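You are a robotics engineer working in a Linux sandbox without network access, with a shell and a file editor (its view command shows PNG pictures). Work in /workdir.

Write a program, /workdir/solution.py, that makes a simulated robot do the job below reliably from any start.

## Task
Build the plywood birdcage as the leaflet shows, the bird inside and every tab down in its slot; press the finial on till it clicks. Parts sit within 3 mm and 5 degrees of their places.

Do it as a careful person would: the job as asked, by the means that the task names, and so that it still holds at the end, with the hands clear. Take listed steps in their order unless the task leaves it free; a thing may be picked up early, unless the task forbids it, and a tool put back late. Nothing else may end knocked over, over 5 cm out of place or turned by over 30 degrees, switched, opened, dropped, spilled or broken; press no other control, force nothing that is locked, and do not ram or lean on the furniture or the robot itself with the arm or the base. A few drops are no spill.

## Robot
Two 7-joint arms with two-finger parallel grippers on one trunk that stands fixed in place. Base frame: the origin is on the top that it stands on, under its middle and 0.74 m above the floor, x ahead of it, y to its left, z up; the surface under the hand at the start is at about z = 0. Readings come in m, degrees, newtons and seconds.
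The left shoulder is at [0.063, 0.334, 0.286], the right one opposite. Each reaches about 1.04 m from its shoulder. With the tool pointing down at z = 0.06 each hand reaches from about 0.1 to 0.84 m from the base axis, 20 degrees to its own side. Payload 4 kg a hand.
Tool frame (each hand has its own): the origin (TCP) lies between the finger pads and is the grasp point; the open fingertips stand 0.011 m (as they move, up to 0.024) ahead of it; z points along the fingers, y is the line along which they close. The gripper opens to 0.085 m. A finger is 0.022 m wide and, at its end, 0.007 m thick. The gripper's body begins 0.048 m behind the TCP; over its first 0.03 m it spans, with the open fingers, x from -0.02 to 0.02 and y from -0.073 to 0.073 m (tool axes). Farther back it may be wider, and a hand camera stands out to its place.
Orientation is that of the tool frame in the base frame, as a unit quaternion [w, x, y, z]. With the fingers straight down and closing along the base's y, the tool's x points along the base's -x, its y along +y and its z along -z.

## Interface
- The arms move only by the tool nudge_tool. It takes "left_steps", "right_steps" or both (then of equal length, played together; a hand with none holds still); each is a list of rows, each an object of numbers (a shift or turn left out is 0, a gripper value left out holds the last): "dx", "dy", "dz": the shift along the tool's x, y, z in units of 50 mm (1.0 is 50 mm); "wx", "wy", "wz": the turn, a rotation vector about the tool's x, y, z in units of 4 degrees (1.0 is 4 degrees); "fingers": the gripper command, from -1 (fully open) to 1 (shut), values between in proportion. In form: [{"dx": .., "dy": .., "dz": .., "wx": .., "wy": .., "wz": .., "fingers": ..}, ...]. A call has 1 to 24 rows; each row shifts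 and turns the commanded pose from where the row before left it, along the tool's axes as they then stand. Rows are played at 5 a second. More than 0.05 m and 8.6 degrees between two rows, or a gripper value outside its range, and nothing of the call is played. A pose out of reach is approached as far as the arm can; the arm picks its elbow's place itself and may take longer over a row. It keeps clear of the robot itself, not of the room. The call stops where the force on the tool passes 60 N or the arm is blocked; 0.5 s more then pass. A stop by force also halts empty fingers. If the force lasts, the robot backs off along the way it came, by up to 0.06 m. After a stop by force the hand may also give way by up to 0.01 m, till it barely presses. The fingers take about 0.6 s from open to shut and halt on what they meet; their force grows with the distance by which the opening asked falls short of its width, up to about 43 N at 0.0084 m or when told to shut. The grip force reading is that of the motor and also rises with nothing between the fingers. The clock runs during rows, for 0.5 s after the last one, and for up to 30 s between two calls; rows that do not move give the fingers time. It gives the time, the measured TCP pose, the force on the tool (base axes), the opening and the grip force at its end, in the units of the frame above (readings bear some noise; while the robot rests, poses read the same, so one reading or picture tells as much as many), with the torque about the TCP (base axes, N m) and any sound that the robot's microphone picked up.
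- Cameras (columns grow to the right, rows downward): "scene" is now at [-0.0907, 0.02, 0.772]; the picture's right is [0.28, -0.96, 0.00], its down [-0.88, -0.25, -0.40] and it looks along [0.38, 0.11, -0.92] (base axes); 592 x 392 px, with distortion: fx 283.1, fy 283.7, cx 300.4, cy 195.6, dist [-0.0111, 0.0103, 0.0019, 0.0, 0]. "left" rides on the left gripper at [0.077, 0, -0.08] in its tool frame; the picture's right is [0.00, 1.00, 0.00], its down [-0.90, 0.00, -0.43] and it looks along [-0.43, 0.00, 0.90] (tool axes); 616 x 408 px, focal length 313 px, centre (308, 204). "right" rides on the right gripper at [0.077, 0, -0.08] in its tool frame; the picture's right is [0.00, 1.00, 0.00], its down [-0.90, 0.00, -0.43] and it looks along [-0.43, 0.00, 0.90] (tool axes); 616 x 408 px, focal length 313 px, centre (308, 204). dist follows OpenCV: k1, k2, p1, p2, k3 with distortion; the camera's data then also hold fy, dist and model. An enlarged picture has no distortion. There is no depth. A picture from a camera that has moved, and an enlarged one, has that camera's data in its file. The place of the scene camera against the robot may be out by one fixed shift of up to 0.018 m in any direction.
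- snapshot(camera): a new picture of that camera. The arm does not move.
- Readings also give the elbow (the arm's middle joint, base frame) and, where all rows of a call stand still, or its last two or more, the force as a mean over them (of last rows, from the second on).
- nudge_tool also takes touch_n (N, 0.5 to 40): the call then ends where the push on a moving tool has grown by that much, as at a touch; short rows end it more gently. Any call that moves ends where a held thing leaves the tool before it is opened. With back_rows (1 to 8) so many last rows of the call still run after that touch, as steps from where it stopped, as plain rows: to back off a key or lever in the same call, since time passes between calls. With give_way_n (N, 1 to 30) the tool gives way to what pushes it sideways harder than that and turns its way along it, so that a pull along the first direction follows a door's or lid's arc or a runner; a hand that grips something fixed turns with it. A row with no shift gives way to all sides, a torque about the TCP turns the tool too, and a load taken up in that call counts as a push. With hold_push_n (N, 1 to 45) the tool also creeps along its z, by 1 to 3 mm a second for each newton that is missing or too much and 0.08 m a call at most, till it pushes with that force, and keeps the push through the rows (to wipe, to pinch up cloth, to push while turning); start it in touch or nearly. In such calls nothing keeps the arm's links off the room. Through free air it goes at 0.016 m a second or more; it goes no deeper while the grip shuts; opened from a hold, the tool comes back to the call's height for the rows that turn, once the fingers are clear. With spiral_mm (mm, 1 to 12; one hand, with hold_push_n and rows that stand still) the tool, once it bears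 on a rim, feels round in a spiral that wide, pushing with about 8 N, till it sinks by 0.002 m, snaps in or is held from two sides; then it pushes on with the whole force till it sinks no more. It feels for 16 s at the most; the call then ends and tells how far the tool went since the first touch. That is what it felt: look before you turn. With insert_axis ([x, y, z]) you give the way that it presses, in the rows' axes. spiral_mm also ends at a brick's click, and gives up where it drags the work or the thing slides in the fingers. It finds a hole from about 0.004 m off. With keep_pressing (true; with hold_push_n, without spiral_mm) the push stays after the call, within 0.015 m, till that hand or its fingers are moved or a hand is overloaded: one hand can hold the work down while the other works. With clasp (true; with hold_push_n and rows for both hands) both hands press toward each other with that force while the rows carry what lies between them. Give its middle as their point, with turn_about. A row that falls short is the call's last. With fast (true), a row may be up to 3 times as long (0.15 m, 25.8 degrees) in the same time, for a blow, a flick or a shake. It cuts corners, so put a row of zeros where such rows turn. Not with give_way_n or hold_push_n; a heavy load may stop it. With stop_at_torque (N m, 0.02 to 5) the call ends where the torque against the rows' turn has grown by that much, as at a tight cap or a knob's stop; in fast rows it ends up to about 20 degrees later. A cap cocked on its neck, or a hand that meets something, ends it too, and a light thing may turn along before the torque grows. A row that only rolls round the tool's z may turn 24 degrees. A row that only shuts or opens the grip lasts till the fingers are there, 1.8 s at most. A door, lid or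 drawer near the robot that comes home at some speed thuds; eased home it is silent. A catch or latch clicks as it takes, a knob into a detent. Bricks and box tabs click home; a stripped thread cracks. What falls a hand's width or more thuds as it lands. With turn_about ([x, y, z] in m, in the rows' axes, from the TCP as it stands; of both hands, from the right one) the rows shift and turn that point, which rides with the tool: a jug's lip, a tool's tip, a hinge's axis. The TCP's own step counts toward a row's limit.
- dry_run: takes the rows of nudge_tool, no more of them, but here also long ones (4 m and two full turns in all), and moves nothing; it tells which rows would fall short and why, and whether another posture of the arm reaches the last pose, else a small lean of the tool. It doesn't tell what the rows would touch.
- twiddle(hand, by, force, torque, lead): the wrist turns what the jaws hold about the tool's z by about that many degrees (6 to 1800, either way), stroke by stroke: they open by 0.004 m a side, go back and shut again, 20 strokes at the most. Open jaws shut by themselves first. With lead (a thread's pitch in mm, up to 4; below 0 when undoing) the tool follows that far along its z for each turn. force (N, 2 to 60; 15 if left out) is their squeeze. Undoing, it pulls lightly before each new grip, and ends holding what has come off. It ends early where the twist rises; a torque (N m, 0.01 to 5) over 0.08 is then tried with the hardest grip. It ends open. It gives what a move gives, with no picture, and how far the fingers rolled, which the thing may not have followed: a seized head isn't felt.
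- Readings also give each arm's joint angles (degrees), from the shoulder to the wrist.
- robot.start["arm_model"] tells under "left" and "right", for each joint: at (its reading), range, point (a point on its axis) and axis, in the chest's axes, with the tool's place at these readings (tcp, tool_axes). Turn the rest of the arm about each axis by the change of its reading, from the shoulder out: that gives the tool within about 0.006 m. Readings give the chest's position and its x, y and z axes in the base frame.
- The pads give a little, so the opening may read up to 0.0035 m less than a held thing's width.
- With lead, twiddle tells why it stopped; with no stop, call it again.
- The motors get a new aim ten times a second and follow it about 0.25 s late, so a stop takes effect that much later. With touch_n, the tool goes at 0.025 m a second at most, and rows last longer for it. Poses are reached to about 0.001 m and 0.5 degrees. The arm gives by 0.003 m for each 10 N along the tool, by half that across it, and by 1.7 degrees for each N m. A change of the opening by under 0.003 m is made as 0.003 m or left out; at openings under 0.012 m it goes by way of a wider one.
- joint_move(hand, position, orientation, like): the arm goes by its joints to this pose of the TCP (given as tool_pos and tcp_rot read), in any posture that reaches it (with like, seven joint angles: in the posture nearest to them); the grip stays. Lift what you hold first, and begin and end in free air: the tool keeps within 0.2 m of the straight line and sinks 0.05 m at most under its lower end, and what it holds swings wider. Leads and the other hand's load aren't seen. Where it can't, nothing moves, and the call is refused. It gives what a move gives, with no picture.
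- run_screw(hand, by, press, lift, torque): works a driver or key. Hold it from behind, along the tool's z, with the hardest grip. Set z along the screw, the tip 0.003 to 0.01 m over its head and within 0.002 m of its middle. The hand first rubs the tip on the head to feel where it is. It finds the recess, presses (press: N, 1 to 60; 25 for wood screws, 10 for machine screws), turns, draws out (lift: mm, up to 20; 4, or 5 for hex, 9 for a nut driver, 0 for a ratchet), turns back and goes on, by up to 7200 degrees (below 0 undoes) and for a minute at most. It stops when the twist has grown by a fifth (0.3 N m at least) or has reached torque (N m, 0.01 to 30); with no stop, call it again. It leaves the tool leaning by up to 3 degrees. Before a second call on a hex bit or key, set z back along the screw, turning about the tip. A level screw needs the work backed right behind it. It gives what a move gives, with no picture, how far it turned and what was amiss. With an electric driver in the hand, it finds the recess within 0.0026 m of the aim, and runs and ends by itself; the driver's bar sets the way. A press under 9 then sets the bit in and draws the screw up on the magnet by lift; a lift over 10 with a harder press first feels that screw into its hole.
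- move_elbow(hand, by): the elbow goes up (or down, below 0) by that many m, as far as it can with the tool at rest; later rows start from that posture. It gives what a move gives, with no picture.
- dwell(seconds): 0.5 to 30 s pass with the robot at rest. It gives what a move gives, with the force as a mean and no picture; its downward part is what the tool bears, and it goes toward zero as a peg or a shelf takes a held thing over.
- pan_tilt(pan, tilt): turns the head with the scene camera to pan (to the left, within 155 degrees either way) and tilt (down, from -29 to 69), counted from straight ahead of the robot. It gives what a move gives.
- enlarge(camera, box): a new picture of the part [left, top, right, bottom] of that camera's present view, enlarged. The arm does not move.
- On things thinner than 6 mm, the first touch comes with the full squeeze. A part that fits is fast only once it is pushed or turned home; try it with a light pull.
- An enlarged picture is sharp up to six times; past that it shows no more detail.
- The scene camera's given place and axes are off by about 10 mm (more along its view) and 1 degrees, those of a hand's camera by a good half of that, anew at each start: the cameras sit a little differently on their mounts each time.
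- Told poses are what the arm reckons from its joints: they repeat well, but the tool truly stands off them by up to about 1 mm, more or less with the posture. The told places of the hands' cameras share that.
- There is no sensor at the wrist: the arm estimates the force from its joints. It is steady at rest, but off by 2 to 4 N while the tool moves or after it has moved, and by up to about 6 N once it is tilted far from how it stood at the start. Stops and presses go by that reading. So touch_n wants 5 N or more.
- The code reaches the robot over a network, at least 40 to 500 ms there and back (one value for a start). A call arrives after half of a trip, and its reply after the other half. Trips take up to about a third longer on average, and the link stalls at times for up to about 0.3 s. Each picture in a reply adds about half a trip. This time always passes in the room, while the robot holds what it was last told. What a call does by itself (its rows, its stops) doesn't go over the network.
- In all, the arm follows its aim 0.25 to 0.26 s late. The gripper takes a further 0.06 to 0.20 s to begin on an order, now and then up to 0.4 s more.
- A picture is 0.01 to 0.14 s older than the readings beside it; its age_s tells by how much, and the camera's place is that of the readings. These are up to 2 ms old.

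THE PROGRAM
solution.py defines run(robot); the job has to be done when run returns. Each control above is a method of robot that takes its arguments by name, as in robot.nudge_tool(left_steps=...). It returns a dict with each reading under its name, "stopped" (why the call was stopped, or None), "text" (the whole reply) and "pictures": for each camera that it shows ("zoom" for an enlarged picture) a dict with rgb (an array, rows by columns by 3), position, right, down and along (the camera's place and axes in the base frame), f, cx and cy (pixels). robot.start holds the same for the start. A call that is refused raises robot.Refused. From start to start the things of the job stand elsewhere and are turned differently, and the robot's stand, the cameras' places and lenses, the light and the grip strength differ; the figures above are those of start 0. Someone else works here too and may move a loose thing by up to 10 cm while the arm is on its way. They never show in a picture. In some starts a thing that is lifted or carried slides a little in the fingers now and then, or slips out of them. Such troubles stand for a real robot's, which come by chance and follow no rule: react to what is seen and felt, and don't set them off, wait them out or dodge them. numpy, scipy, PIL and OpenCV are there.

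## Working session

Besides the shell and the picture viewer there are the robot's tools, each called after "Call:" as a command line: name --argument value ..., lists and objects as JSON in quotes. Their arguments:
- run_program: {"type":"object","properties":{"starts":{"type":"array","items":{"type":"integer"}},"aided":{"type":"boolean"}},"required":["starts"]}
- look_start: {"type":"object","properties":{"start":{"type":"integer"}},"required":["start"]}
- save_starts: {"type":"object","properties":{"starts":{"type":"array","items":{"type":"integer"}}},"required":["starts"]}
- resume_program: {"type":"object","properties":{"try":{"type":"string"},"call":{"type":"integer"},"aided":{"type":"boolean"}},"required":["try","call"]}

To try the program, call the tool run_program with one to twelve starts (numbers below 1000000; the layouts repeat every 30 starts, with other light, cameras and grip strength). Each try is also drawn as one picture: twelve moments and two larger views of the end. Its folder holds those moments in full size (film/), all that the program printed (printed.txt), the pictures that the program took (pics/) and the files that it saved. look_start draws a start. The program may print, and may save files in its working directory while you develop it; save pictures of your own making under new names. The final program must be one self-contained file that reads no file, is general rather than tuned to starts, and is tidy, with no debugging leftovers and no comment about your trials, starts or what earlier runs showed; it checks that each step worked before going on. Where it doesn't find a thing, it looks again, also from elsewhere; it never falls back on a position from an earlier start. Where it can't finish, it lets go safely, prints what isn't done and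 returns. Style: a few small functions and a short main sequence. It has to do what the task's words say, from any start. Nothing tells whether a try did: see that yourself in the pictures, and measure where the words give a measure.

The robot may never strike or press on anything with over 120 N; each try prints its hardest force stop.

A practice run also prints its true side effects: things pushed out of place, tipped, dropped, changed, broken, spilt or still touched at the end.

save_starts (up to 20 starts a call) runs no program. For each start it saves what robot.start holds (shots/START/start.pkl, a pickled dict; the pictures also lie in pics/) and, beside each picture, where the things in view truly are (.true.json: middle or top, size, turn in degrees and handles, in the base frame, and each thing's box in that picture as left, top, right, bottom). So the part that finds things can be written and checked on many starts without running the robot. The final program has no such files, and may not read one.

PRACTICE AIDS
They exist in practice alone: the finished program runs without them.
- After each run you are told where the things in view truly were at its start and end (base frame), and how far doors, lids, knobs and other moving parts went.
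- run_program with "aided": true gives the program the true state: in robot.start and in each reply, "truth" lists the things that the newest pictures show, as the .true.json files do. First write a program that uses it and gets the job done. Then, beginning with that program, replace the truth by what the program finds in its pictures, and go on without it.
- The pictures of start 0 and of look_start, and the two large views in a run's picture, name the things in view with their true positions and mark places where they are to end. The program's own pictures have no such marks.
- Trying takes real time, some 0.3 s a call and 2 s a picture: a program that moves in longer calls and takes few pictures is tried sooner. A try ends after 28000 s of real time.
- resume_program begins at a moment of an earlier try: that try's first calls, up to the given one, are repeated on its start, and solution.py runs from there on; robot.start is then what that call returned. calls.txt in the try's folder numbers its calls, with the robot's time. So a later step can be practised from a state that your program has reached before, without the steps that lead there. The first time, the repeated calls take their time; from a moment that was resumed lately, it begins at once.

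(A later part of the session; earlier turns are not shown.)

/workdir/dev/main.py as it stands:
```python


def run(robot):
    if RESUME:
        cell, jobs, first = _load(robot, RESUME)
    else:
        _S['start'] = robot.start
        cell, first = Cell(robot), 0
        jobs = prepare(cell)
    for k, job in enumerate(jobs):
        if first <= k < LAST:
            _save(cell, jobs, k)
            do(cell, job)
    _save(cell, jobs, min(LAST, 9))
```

```bash
cd /workdir; ls; ls dev; wc -l dev/s1.py dev/s2.py dev/s3.py dev/hook.py dev/main.py; cat dev/s1.py
```

```text
__pycache__
cal.pkl
dev
pics
runs
shots
solution.py
start0
tab.py
cal1.py
ed.py
ex1.py
ex2.py
hook.py
kin.py
lg.sh
main.py
meas.py
meas2.py
mk.sh
mont.py
mot.py
mot2.py
off.py
ov.py
s1.py
s2.py
s3.py
sl.py
t1.py
t2.py
t3.py
t4.py
t5.py
vis.py
x1.py
x2.py
  403 dev/s1.py
  180 dev/s2.py
  466 dev/s3.py
   93 dev/hook.py
   14 dev/main.py
 1156 total
"""Builds the plywood birdcage: bird, door, three sides, roof frame, two arches and the finial.

Every part has a small 3-D model.  The cameras find a part by matching the model's edges to a
picture; a hand looks again just before each grip and each insertion, and after letting go.
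Poses are 4x4 matrices in the base frame; lengths are in metres unless marked as millimetres.
"""
from dataclasses import dataclass
from functools import lru_cache
from itertools import product

import cv2
import numpy as np
from scipy.ndimage import gaussian_filter1d
from scipy.optimize import least_squares
from scipy.spatial import cKDTree
from scipy.spatial.transform import Rotation

MM, DEG = 1e-3, np.pi / 180
inv, norm = np.linalg.inv, np.linalg.norm


class Trouble(Exception):
    """A step did not work."""


# ---------------------------------------------------------------- poses

def motion(v):
    """The pose for a shift v[:3] and a rotation vector v[3:]; v may be a stack of such."""
    v = np.asarray(v, float)
    T = np.zeros(v.shape[:-1] + (4, 4))
    T[..., :3, :3] = Rotation.from_rotvec(v[..., 3:]).as_matrix()
    T[..., :3, 3], T[..., 3, 3] = v[..., :3], 1
    return T


def amount(T):
    """The shift and rotation vector of a pose."""
    return np.r_[T[:3, 3], Rotation.from_matrix(T[:3, :3]).as_rotvec()]


def shift(x=0.0, y=0.0, z=0.0):
    return motion([x, y, z, 0, 0, 0])


def turn(x=0.0, y=0.0, z=0.0):
    """A rotation, in degrees."""
    return motion([0, 0, 0, x * DEG, y * DEG, z * DEG])


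def spread(x=0.0, y=0.0, z=0.0, rx=0.0, ry=0.0, rz=0.0):
    """Six amounts of motion, given in millimetres and degrees."""
    return np.array([x * MM, y * MM, z * MM, rx * DEG, ry * DEG, rz * DEG])


def apply(T, points):
    return points @ T[:3, :3].T + T[:3, 3]


def unit(v):
    return v / (norm(v, axis=-1, keepdims=True) + 1e-12)


def heading(v):
    return np.arctan2(v[1], v[0]) / DEG


def level(T):
    """The pose on the table under T, with the same heading."""
    return shift(*T[:2, 3]) @ turn(z=heading(T[:, 0]))


DOWN = turn(y=180)      # fingers straight down, closing along y
UPRIGHT = turn(x=90)    # stands a drawing in the xy plane up in the xz plane


# ---------------------------------------------------------------- models of the parts (millimetres)

TABLE, DARK, PALE, PLY = (205, 203, 198), (130, 90, 70), (175, 130, 82), (185, 150, 95)
BURNT, HOLE, TEAL, YELLOW, BLACK = (100, 68, 44), (35, 27, 22), (38, 120, 115), (205, 155, 25), (45, 45, 45)


def box(w, h, x=0.0, y=0.0):
    return np.array([(-w, -h), (w, -h), (w, h), (-w, h)]) / 2 + (x, y)


def arc(a, b, start, end, n, x=0.0, y=0.0):
    t = np.linspace(start, end, n) * DEG
    return np.c_[x + a * np.cos(t), y + b * np.sin(t)]


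def disc(r, x=0.0, y=0.0):
    return arc(r, r, 0, 330, 12, x, y)


def mirrored(*pieces):
    """A whole outline from its right half, which is drawn from the bottom up."""
    half = np.vstack(pieces)
    return np.vstack([half, half[::-1] * (-1, 1)])


def fourfold(*loops):
    return [loop @ turn(z=a)[:2, :2].T for a in (0, 90, 180, 270) for loop in loops]


def plate(outline, holes, low, high, colour, rim, inside=None, frame=np.eye(4)):
    """The faces of a cut sheet, each as (loops, colour). Outlines run anticlockwise."""
    def lift(loop, z):
        return apply(frame, np.c_[loop, np.full(len(loop), z)] * MM)
    loops = [np.asarray(outline, float)] + [hole[::-1] for hole in holes]
    faces = [([lift(loop, high) for loop in loops], colour), ([lift(loop[::-1], low) for loop in loops], colour)]
    for k, loop in enumerate(loops):
        a, b = lift(loop, low), lift(loop, high)
        faces += [([np.array([a[i - 1], a[i], b[i], b[i - 1]])], inside if k and inside else rim)
                  for i in range(len(loop))]
    return faces


def lathe(profile, colour):
    """The faces of a turned part, from (radius, height) pairs that run from the bottom up."""
    rings = [np.c_[arc(r, r, 0, 345, 24), np.full(24, z)] * MM for r, z in profile]
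    faces = [([rings[0][::-1]], colour), ([rings[-1]], colour)]
    return faces + [([np.array([a[i - 1], a[i], b[i], b[i - 1]])], colour)
                    for a, b in zip(rings, rings[1:]) for i in range(24)]


class Shape:
    """Faces to draw, and points along their edges to look for in a picture."""

    def __init__(self, faces, spacing=2 * MM):
        self.loops = [loops for loops, _ in faces]
        self.colour = np.array([colour for _, colour in faces], float)
        self.corner = np.array([loops[0][0] for loops in self.loops])
        self.normal = unit(np.array([np.cross(loops[0], np.roll(loops[0], -1, 0)).sum(0) * 1e6
                                     for loops in self.loops]))
        edges = {}
        for face, loops in enumerate(self.loops):
            for loop in loops:
                for a, b in zip(loop, np.roll(loop, -1, 0)):
                    edges.setdefault(frozenset(map(tuple, np.round([a, b], 6))), [a, b]).append(face)
        rows = []
        for a, b, *sides in edges.values():
            n = int(norm(b - a) / spacing) + 1
            rows += [[*(a + (b - a) * (i + 0.5) / n), *unit(b - a), sides[0], sides[-1]] for i in range(n)]
        rows = np.array(rows)
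        self.point, self.along, self.sides = rows[:, :3], rows[:, 3:6], rows[:, 6:].astype(int)
        self.low, self.high = self.point.min(0), self.point.max(0)
        self.tree = cKDTree(self.point)


def wall_shape(colour, lower_windows):
    outline = mirrored([(20.5, -13), (22, -11.5), (22, 0), (39, 0), (39, 90), (27, 90), (27, 95.8),
                        (25.8, 97), (14.2, 97), (13, 95.8), (13, 90)])
    holes = [np.vstack([[(x - 5, 62), (x + 5, 62)], arc(5, 5, 0, 180, 5, x, 79)]) for x in range(-28, 29, 14)]
    holes += [box(10, 48, x, 32) for x in lower_windows]
    return Shape(plate(outline, holes, -2, 2, colour, BURNT, frame=UPRIGHT))


def arch_shape(colour, under, crown):
    foot = [(35.5, 0), (35.5, -3.8), (36.7, -5), (46.3, -5), (47.5, -3.8), (47.5, 0)]
    outline = mirrored(under, arc(33, 28, 80, 0, 11), foot, arc(50, 48, 0, 82, 14), crown)
    holes = [disc(2.25, side * x, z) for side in (-1, 1) for x, z in ((19.4, 33.8), (31.7, 24.7), (39.4, 11.9))]
    return Shape(plate(outline, holes, -2, 2, colour, BURNT, frame=UPRIGHT))


@lru_cache
def gripper_shape(gap):
    """A generous outline of the two fingers; it hides whatever lies behind them."""
    g, tip = gap / 2 / MM, fingertip(gap) / MM
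    pad = [(g, tip - 38), (g + 7.5, tip - 38), (g + 7.5, tip), (g, tip)]
    link = [(g + 1, -50), (72, -50), (g + 32, tip - 52), (g + 15, tip - 30), (g + 13, tip - 5), (g + 1, tip - 5)]
    frames = [turn(z=a) @ UPRIGHT for a in (90, -90)]
    return Shape([face for frame in frames for outline, half in ((pad, 11.5), (link, 10))
                  for face in plate(outline, [], -half, half, BLACK, BLACK, frame=frame)], spacing=1)


def fingertip(gap):
    """How far the fingertips stand ahead of the TCP at this opening."""
    return -0.0329 + np.sqrt(0.0571 ** 2 - (gap / 2 - 0.0051) ** 2)


BIRD_OUTLINE = [(-1, 34.5), (5, 35), (10, 37.3), (13, 40.5), (14, 44), (14, 47.7), (17, 51.4), (22.7, 53.3), (17, 55.3),
                (14.5, 58.7), (10.5, 60), (6.5, 58.8), (4, 56), (3.2, 53.3), (-3, 53.3), (-9.5, 51.5), (-25, 56),
                (-22, 48), (-14.5, 41.5), (-11, 37.8), (-6, 35.2)]
FINIAL_PROFILE = [(3, 0), (8.9, 2), (8.9, 11.7), (3.5, 16), (6.5, 20.2), (6.4, 23), (2.3, 28)]
SHAPES = {
    "plinth": Shape(plate(box(116, 116), fourfold(box(45, 4.6, 0, 42)) + [disc(3.5)], 0, 18, DARK, BURNT, HOLE)
                    + plate(box(110, 110), [], 1, 4, HOLE, HOLE)),
    "stand": Shape(plate(box(100, 230), [], 0, 18, PALE, PALE), 3 * MM),
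    "board": Shape(plate(box(130, 285), [], 0, 14, PALE, PALE), 3 * MM),
    "door": wall_shape(TEAL, (-28, 28)),
    "side": wall_shape(PLY, range(-28, 29, 14)),
    "roof frame": Shape(plate(box(108, 108), [box(52, 52)] + fourfold(box(15.2, 5, -20, 42), box(15.2, 5, 20, 42),
                                                                      box(4.6, 13, 0, 41.5)), 0, 6, DARK, BURNT, HOLE)),
    "slotted arch": arch_shape(TEAL, [(1, 28)], [(3.5, 47.9), (2.3, 46), (2.3, 38)]),
    "spiked arch": arch_shape(PLY, [(2.3, 38), (2.3, 30), (3.6, 27.8)], [(2, 48), (2, 56), (1, 57)]),
    "bird": Shape(plate(BIRD_OUTLINE, [], -3, 3, YELLOW, BURNT, frame=UPRIGHT)
                  + lathe([(3, -9), (3, -0.1), (6, 0), (6, 20), (2.9, 26), (2.9, 34)], PLY)),
    "finial": Shape(lathe(FINIAL_PROFILE, YELLOW), 1 * MM),
}


class Thing:
    """A part as the program believes it to be: a shape, and its place on whatever carries it."""

    def __init__(self, name, base=None, local=np.eye(4), shape=None):
        self.name, self.base, self.local, self.shape = name, base, local, shape or SHAPES[name]

    @property
    def pose(self):
        return self.base.pose @ self.local if self.base else self.local

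    @pose.setter
    def pose(self, T):
        self.local = inv(self.base.pose) @ T if self.base else T

    def put(self, base, pose):
        self.base = base
        self.pose = pose

    @property
    def root(self):
        return self.base.root if self.base else self

    def extent(self, margin):
        """The corners of a box around it."""
        return apply(self.pose, np.array(list(product(*zip(self.shape.low - margin, self.shape.high + margin)))))

    def rides_on(self, other):
        return self is other or (self.base is not None and self.base.rides_on(other))


# ---------------------------------------------------------------- seeing

class Picture:
    """One picture without distortion, and the pose of the camera that took it."""

    def __init__(self, data):
        self.rgb = data["rgb"].astype(np.float32)
        self.grey = np.median(self.rgb, (0, 1))
        self.f, self.centre = data["f"], np.array([data["cx"], data["cy"]])
        self.pose = camera_pose(data)

    def pixels(self, seen):
        """Pixels of points that are given in the camera's frame."""
        return self.centre + self.f * seen[..., :2] / np.maximum(seen[..., 2:], 1e-3)

    def on_plane(self, pixels, z):
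        """Where the rays through these pixels meet the level z."""
        rays = np.c_[(pixels - self.centre) / self.f, np.ones(len(pixels))] @ self.pose[:3, :3].T
        return self.pose[:3, 3] + rays * ((z - self.pose[2, 3]) / rays[:, 2:])


def camera_pose(data):
    T = shift(*data["position"])
    T[:3, :3] = Rotation.from_matrix(np.c_[data["right"], data["down"], data["along"]]).as_matrix()
    return T


def sample(image, pixels, how=cv2.INTER_LINEAR):
    """Values of an image at an (m, n, 2) array of pixels."""
    return cv2.remap(image, pixels.astype(np.float32), None, how, borderMode=cv2.BORDER_REPLICATE)


def render(pic, things):
    """Flat colour, inverse depth and face number of each pixel, as the picture should show them."""
    h, w = pic.rgb.shape[:2]
    near, number = np.zeros((h, w), np.float32), np.zeros((h, w), np.float32)
    colours, firsts = [TABLE], []
    u, v = (np.arange(w) - pic.centre[0]) / pic.f, (np.arange(h) - pic.centre[1]) / pic.f
    for thing in things:
        shape, T = thing.shape, inv(pic.pose) @ thing.pose
        normal = shape.normal @ T[:3, :3].T
        offset = (normal * apply(T, shape.corner)).sum(1)
        firsts.append(len(colours))
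        colours += list(shape.colour * (0.62 + 0.38 * np.clip(shape.normal @ thing.pose[2, :3], -0.3, 1))[:, None])
        for face in np.flatnonzero(offset < -1e-5):
            loops = [pic.pixels(apply(T, loop)).clip(-3e4, 3e4) for loop in shape.loops[face]]
            x0, y0 = np.maximum(loops[0].min(0), 0).astype(int)
            x1, y1 = np.minimum(loops[0].max(0) + 2, (w, h)).astype(int)
            if x1 > x0 and y1 > y0:
                mask = np.zeros((y1 - y0, x1 - x0), np.uint8)
                cv2.fillPoly(mask, [np.round((loop - (x0, y0)) * 16).astype(np.int32) for loop in loops], 1, shift=4)
                a, b, c = normal[face] / offset[face]
                depths = apply(T, shape.loops[face][0])[:, 2]
                here = np.minimum(a * u[x0:x1] + b * v[y0:y1, None] + c, 1 / max(depths.min(), 1e-3))
                front = (mask > 0) & (here > near[y0:y1, x0:x1])
                near[y0:y1, x0:x1][front] = here[front]
                number[y0:y1, x0:x1][front] = firsts[-1] + face
    return np.array(colours, np.float32)[number.astype(int)], near, number, firsts


def visible_edges(pic, things, wanted, gap=2.0):
    """Edge points of the wanted things that should show: base frame points, directions along the
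    edge, and the step in colour between `gap` pixels on one side and on the other."""
    colour, near, number, firsts = render(pic, things)
    colour = cv2.GaussianBlur(colour, (0, 0), gap / 3)
    found = [np.zeros((0, 9))]
    for thing in wanted:
        shape, T = thing.shape, inv(pic.pose) @ thing.pose
        seen, normals = apply(T, shape.point), shape.normal[shape.sides] @ T[:3, :3].T
        facing = ((normals * seen[:, None]).sum(2) < 0).sum(1)
        crease = (normals[:, 0] * normals[:, 1]).sum(1) < 0.7
        at, across = edge_pixels(pic, seen, shape.along @ T[:3, :3].T)
        keep = ((facing == 1) | (facing == 2) & crease) & (seen[:, 2] > 0.02)
        if not keep.any():
            continue
        keep &= (at > 5).all(1) & (at < np.array(pic.rgb.shape[1::-1]) - 6).all(1)
        sides = np.array([-1, 1])[:, None, None] * across
        own = sample(number, at + 1.5 * sides, cv2.INTER_NEAREST)[..., None] == shape.sides + firsts[things.index(thing)]
        free = sample(near, at + 1.5 * sides, cv2.INTER_NEAREST) * (seen[:, 2] - 3 * MM) < 1
        step = np.diff(sample(colour, at + gap * sides), axis=0)[0]
        keep &= (own.any(2) | free).all(0) & (norm(step, axis=1) > 25)
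        found.append(np.c_[apply(thing.pose, shape.point), shape.along @ thing.pose[:3, :3].T, step][keep])
    return np.split(np.vstack(found), 3, axis=1)


def edge_pixels(pic, seen, along):
    """Pixels of edge points given in the camera's frame, and the direction across the edge there."""
    at = pic.pixels(seen)
    tangent = unit(pic.pixels(seen + 1e-4 * along) - at)
    return at, np.c_[-tangent[:, 1], tangent[:, 0]]


def leverage(pic, T, points, across):
    """Pixels that edge points move across their edge for each of the six motions of their frame T (seen from the camera)."""
    seen = apply(T, points)
    pull = np.c_[across, -(across * seen[:, :2]).sum(1) / seen[:, 2]] * pic.f / seen[:, 2:] @ T[:3, :3]
    return np.c_[pull, np.cross(points, pull)]


def scan(pic, things, thing, span, tolerance, frame=None, wanted=None):
    """Tries a grid of motions of the thing, up to `span` in `frame`, and moves it to the one that
    suits the picture best. Returns how well that suits, at most 1."""
    frame = thing.pose if frame is None else frame
    T, gap = inv(pic.pose) @ frame, max(1.5, tolerance * pic.f / (inv(pic.pose) @ thing.pose)[2, 3])
    points, along, step = visible_edges(pic, things, wanted or [t for t in things if t.rides_on(thing)], gap)
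    seen = apply(inv(pic.pose), points)
    across = edge_pixels(pic, seen, along @ pic.pose[:3, :3])[1]
    sweep = np.abs(leverage(pic, T, apply(inv(T), seen), across)) @ span
    telling = np.flatnonzero(sweep > 0.25 * sweep.max(initial=4 * gap))
    if len(telling) < 5:
        return 0.0
    chosen = np.random.default_rng(0).permutation(telling)[:250]
    seen, step, across = seen[chosen], step[chosen], np.c_[across[chosen], 0 * chosen] * gap * seen[chosen, 2:] / pic.f
    probes = apply(inv(T), np.vstack([seen - across, seen + across]))
    pitch = np.repeat([tolerance, tolerance / np.percentile(norm(probes, axis=1), 80)], 3)
    axes = [np.linspace(-s, s, 2 * int(np.ceil(s / p)) + 1) for s, p in zip(span, pitch)]
    grid = np.stack(np.meshgrid(*axes), -1).reshape(-1, 6)
    image, size = cv2.GaussianBlur(pic.rgb, (0, 0), gap / 3), norm(step, axis=1)
    probes, scores = np.c_[probes, np.ones(len(probes))].T.astype(np.float32), []
    for part in np.array_split(grid, len(grid) // 2000 + 1):
        moved = ((T @ motion(part))[:, :3].astype(np.float32) @ probes).transpose(0, 2, 1)
        a, b = np.split(sample(image, pic.pixels(moved)), 2, axis=1)
        match = np.einsum("hnc,nc->hn", b - a, (step / size[:, None] ** 2).astype(np.float32))
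        scores.append(np.clip(match / 0.6, -0.5, 1) @ np.minimum(size, 80) / np.minimum(size, 80).sum())
    scores = np.concatenate(scores)
    best = (scores - 0.08 * norm(grid / np.maximum(span, 1e-9), axis=1)).argmax()
    thing.pose = frame @ motion(grid[best]) @ inv(frame) @ thing.pose
    return scores[best]


def find_edges(pic, at, across, step, reach):
    """Offsets, along `across`, of the picture's edges that match the expected colour steps; NaN for none."""
    s = np.arange(-reach - 3, reach + 3.1, 0.5)
    line = at[:, None] + across[:, None] * s[:, None]
    beside = np.c_[across[:, 1], -across[:, 0]][:, None]
    profile = np.einsum("nsc,nc->ns", sum(sample(pic.rgb, line + k * beside) for k in (-1.5, 0, 1.5)) / 3, unit(step))
    slope = 2 * gaussian_filter1d(profile, 2.0, axis=1, order=1, mode="nearest")
    peak = (slope[:, 1:-1] >= slope[:, :-2]) & (slope[:, 1:-1] > slope[:, 2:]) & (np.abs(s[1:-1]) <= reach)
    merit = peak * np.minimum(slope[:, 1:-1], 0.3 * norm(step, axis=1)[:, None]) * (1 - 0.4 * (s[1:-1] / reach) ** 2)
    i, rows = merit.argmax(1) + 1, np.arange(len(at))
    a, b, c = slope[rows, i - 1], slope[rows, i], slope[rows, i + 1]
    offset = s[i] + 0.25 * (a - c) / np.minimum(a - 2 * b + c, -1e-6)
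    return np.where(merit.max(1) > np.maximum(1.5, 0.035 * norm(step, axis=1)), offset, np.nan)


def fit(pic, things, thing, slack, reach=2 * MM, frame=None, wanted=None):
    """Moves the thing so that its edges lie on the picture's. `slack` is how far it may be expected
    to move in `frame`, `reach` how far off an edge may be. Returns the share of edges that were found."""
    frame = thing.pose if frame is None else frame
    wanted = wanted or [t for t in things if t.rides_on(thing)]
    held, x = inv(frame) @ thing.pose, np.zeros(6)
    widest = max(3.0, reach * pic.f / (inv(pic.pose) @ thing.pose)[2, 3])
    for k, radius in enumerate(np.geomspace(widest, 2.5, 6)):
        if k % 2 == 0:
            points, along, step = visible_edges(pic, things, wanted)
            if len(points) < 12:
                return 0.0
            back = inv(frame @ motion(x))
            points, along = apply(back, points), along @ back[:3, :3].T
        T = inv(pic.pose) @ frame @ motion(x)
        at, across = edge_pixels(pic, apply(T, points), along @ T[:3, :3].T)
        offset = find_edges(pic, at, across, step, radius)
        good = np.isfinite(offset)
        J, offset, dx = leverage(pic, T, points, across)[good], offset[good], np.zeros(6)
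        prior = 1 / np.maximum(slack, 1e-7) ** 2
        for scale in np.geomspace(radius, max(0.5, radius / 6), 5):
            weight = 1 / (1 + ((offset - J @ dx) / scale) ** 2)
            dx = np.linalg.solve(J.T * weight @ J + np.diag(prior), J.T * weight @ offset - prior * x)
        x = amount(motion(x) @ motion(dx))
        thing.pose = frame @ motion(x) @ held
    return (np.abs(offset - J @ dx) < 1.2).sum() / len(points)
```

```bash
cd /workdir; cat dev/s2.py
```

```text
# ---------------------------------------------------------------- moving

PARKED = np.array([-50, 0, 0, 100, 0, 80, 0]) * DEG     # joint angles: elbow up, hand out to the side
TRAVEL_HEIGHT = 0.26


def raised(T):
    """The pose above T at which a hand, and whatever it holds, is clear of everything on the table."""
    return shift(z=max(0, TRAVEL_HEIGHT + 0.05 * (1 + T[2, 2]) - T[2, 3])) @ T


class Arm:
    """The kinematics of one arm, in its elbow-up posture."""

    def __init__(self, start, side):
        model, chest = start["arm_model"][side], shift(*start["chest position"])
        chest[:3, :3] = np.transpose(start["chest axes"])
        self.zero, self.limits = np.radians(model["at"]), np.radians(model["range"])
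        self.point, self.axis = apply(chest, np.array(model["point"])), unit(model["axis"] @ chest[:3, :3].T)
        self.tool = chest @ shift(*model["tcp"]) @ motion([0, 0, 0, *Rotation.from_matrix(model["tool_axes"]).inv().as_rotvec()])

    def forward(self, angles):
        """Tool poses and Jacobians for a stack of joint angles."""
        T, lines = np.tile(np.eye(4), (len(angles), 1, 1)), []
        for point, axis, angle in zip(self.point, self.axis, (angles - self.zero).T):
            lines.append((T[:, :3] @ np.r_[point, 1], T[:, :3, :3] @ axis))
            T = T @ shift(*point) @ motion(np.outer(angle, np.r_[0, 0, 0, axis])) @ shift(*-point)
        T = T @ self.tool
        return T, np.stack([np.c_[np.cross(axis, T[:, :3, 3] - point), 0.3 * axis] for point, axis in lines], 2)

    def solve(self, poses):
        """Joint angles for a stack of tool poses, and how far they stay from the joints' limits (below 0: out of reach)."""
        poses, angles = np.array(poses), np.tile([0.5, 0.4, 0, 1.6, 0, 1.1, 0], (len(poses), 1))
        for _ in range(45):
            T, J = self.forward(angles)
            J[:, :, 2] = 0
            twist = Rotation.from_matrix(poses[:, :3, :3] @ T[:, :3, :3].transpose(0, 2, 1)).as_rotvec()
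            error = np.c_[poses[:, :3, 3] - T[:, :3, 3], 0.3 * twist][..., None]
            step = (J.transpose(0, 2, 1) @ np.linalg.solve(J @ J.transpose(0, 2, 1) + 1e-4 * np.eye(6), error))[..., 0]
            angles += step / np.maximum(1, np.abs(step).max(1, keepdims=True) / 0.4)
            angles[:, [3, 5]] = np.maximum(angles[:, [3, 5]], 0.1)
        angles = (angles + np.pi) % (2 * np.pi) - np.pi
        margin = np.minimum(angles - self.limits[:, 0], self.limits[:, 1] - angles)
        margin[:, 3] = np.minimum(margin[:, 3], (angles[:, 3] - 15 * DEG) / 2)
        return angles, np.where(norm(error, axis=(1, 2)) < 1 * MM, margin.min(1), -1)


class Hand:
    """One arm with its gripper and camera."""

    def __init__(self, cell, side):
        self.cell, self.side, self.arm = cell, side, Arm(cell.reply, side)
        self.tool = Thing(side + " hand", shape=gripper_shape(0.085))
        self.update()
        self.lens = Picture(cell.reply["pictures"][side])
        self.mount = inv(self.pose) @ self.lens.pose

    def update(self):
        def reading(name):
            return self.cell.reply[f"{self.side}_{name}"]
        self.pose = shift(*reading("tool_pos"))
        self.pose[:3, :3] = Rotation.from_quat(np.roll(reading("tcp_rot"), -1)).as_matrix()
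        self.gap, self.angles = reading("finger_gap"), np.radians(reading("joint angles"))
        self.tool.pose, self.tool.shape = self.pose, gripper_shape(round(self.gap, 3))

    def play(self, rows, **options):
        """Plays rows of nudge_tool. Returns why they were stopped, or None."""
        for i in range(0, len(rows), 24):
            stopped = self.cell.call("nudge_tool", **{self.side + "_steps": rows[i:i + 24]}, **options)["stopped"]
            if stopped:
                return stopped

    def move(self, *poses, step=0.045, **options):
        """Goes through the poses along straight lines. Returns why it was stopped, or None."""
        rows = []
        for here, there in zip((self.pose, *poses), poses):
            v = amount(inv(here) @ there)
            n = int(max(norm(v[:3]) / step, norm(v[3:]) / (8 * DEG))) + 1
            rows += [np.r_[v[:3] @ motion(v * i / n)[:3, :3] / 0.05, v[3:] / (4 * DEG)] / n for i in range(n)]
        return self.play([dict(zip(("dx", "dy", "dz", "wx", "wy", "wz"), row.tolist())) for row in rows], **options)

    def off(self, pose):
        """How far the hand is from a pose; a turn counts as the way that it moves a point 0.1 m away."""
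        return norm(amount(inv(self.pose) @ pose) * np.repeat([1, 0.1], 3))

    def go(self, *poses, within=2 * MM, **options):
        """Moves through free air and corrects the last pose till it is that near."""
        for _ in range(4):
            stopped = self.move(*poses, **options)
            if stopped:
                raise Trouble(f"the {self.side} hand was stopped ({stopped})")
            if self.off(poses[-1]) < within:
                return
            poses = poses[-1:]
        if self.off(poses[-1]) > within + 2 * MM:
            raise Trouble(f"the {self.side} hand fell short")

    def travel(self, goal, lift=True):
        """Rises and crosses the table to a pose, turning the wrist the way that its joints allow."""
        if self.off(goal) < 4 * MM:
            return
        start, shoulder = raised(self.pose) if lift else self.pose, self.arm.point[1, :2]
        first, last = self.arm.solve([start, goal])[0]
        first += 2 * np.pi * np.round((self.angles - first) / (2 * np.pi))
        s = np.linspace(0, 1, 2 + int(max(np.abs(last - first).max() / (14 * DEG), self.off(goal) / 0.085)))[1:-1, None]
        path = self.arm.forward(first + s * (last - first))[0] if len(s) else []
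        nearest = min(0.3, norm(start[:2, 3] - shoulder), norm(goal[:2, 3] - shoulder))
        for T, place in zip(path, start[:3, 3] + s * (goal - start)[:3, 3]):
            T[:3, 3] = *(shoulder + unit(place[:2] - shoulder) * max(nearest, norm(place[:2] - shoulder))), place[2]
        self.go(start, *path, goal, within=4 * MM)

    def swing(self, angles):
        """Goes by the joints to this posture."""
        T = self.arm.forward(angles[None])[0][0]
        self.cell.call("joint_move", hand=self.side, position=T[:3, 3].tolist(), like=np.degrees(angles).tolist(),
                       orientation=np.roll(Rotation.from_matrix(T[:3, :3]).as_quat(), 1).tolist())

    def park(self):
        goal = self.arm.forward(PARKED[None])[0][0]
        if self.off(goal) > 0.02 and abs(self.angles[2]) < 30 * DEG:
            self.travel(goal)
        if np.abs(self.angles - PARKED).max() > 15 * DEG:
            self.swing(PARKED)

    def fingers(self, gap):
        self.play([{"fingers": float(np.clip(1 - 2 * gap / 0.085, -1, 1))}])

    def look(self, points=None):
        """A picture from the hand's camera, enlarged so that it just holds these points."""
        return self.cell.picture(self.side, self.lens, self.pose @ self.mount, points)


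class Cell:
    """The robot, and the things that it believes to be on the table."""

    def __init__(self, robot):
        self.robot, self.reply = robot, robot.start
        self.hands = [Hand(self, side) for side in ("left", "right")]
        self.things = [hand.tool for hand in self.hands]
        self.lens, self.correction = Picture(self.reply["pictures"]["scene"]), np.eye(4)
        self.working, self.clutter = None, np.zeros((1, 3))

    def call(self, control, **arguments):
        try:
            self.reply = getattr(self.robot, control)(**arguments)
        except self.robot.Refused as refusal:
            raise Trouble(f"{control} was refused ({refusal})")
        if control != "enlarge":
            for hand in self.hands:
                hand.update()
        return self.reply

    def use(self, hand):
        """Makes room for this hand."""
        self.working = hand
        for other in self.hands:
            if other is not hand:
                other.park()

    def add(self, name, base=None, local=np.eye(4)):
        self.things.append(Thing(name, base, local))
        return self.things[-1]

    def picture(self, camera, lens, pose, points):
        size = np.array(lens.rgb.shape[1::-1])
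        at = np.array([(0, 0), size]) if points is None else lens.pixels(apply(inv(pose), points)).clip(0, size)
        half = size * np.clip((np.ptp(at, axis=0) / size).max(), 1 / 6, 1) / 2
        middle = np.clip((at.min(0) + at.max(0)) / 2, half, size - half)
        corners = np.r_[middle - half, middle + half].round().astype(int).tolist()
        pic = Picture(self.call("enlarge", camera=camera, box=corners)["pictures"]["zoom"])
        pic.grey, pic.pose = lens.grey, pose
        return pic

    def overview(self, points):
        """A picture from the scene camera, with both arms out of the way."""
        for hand in self.hands:
            hand.park()
        return self.picture("scene", self.lens, self.correction @ self.lens.pose, points)
```

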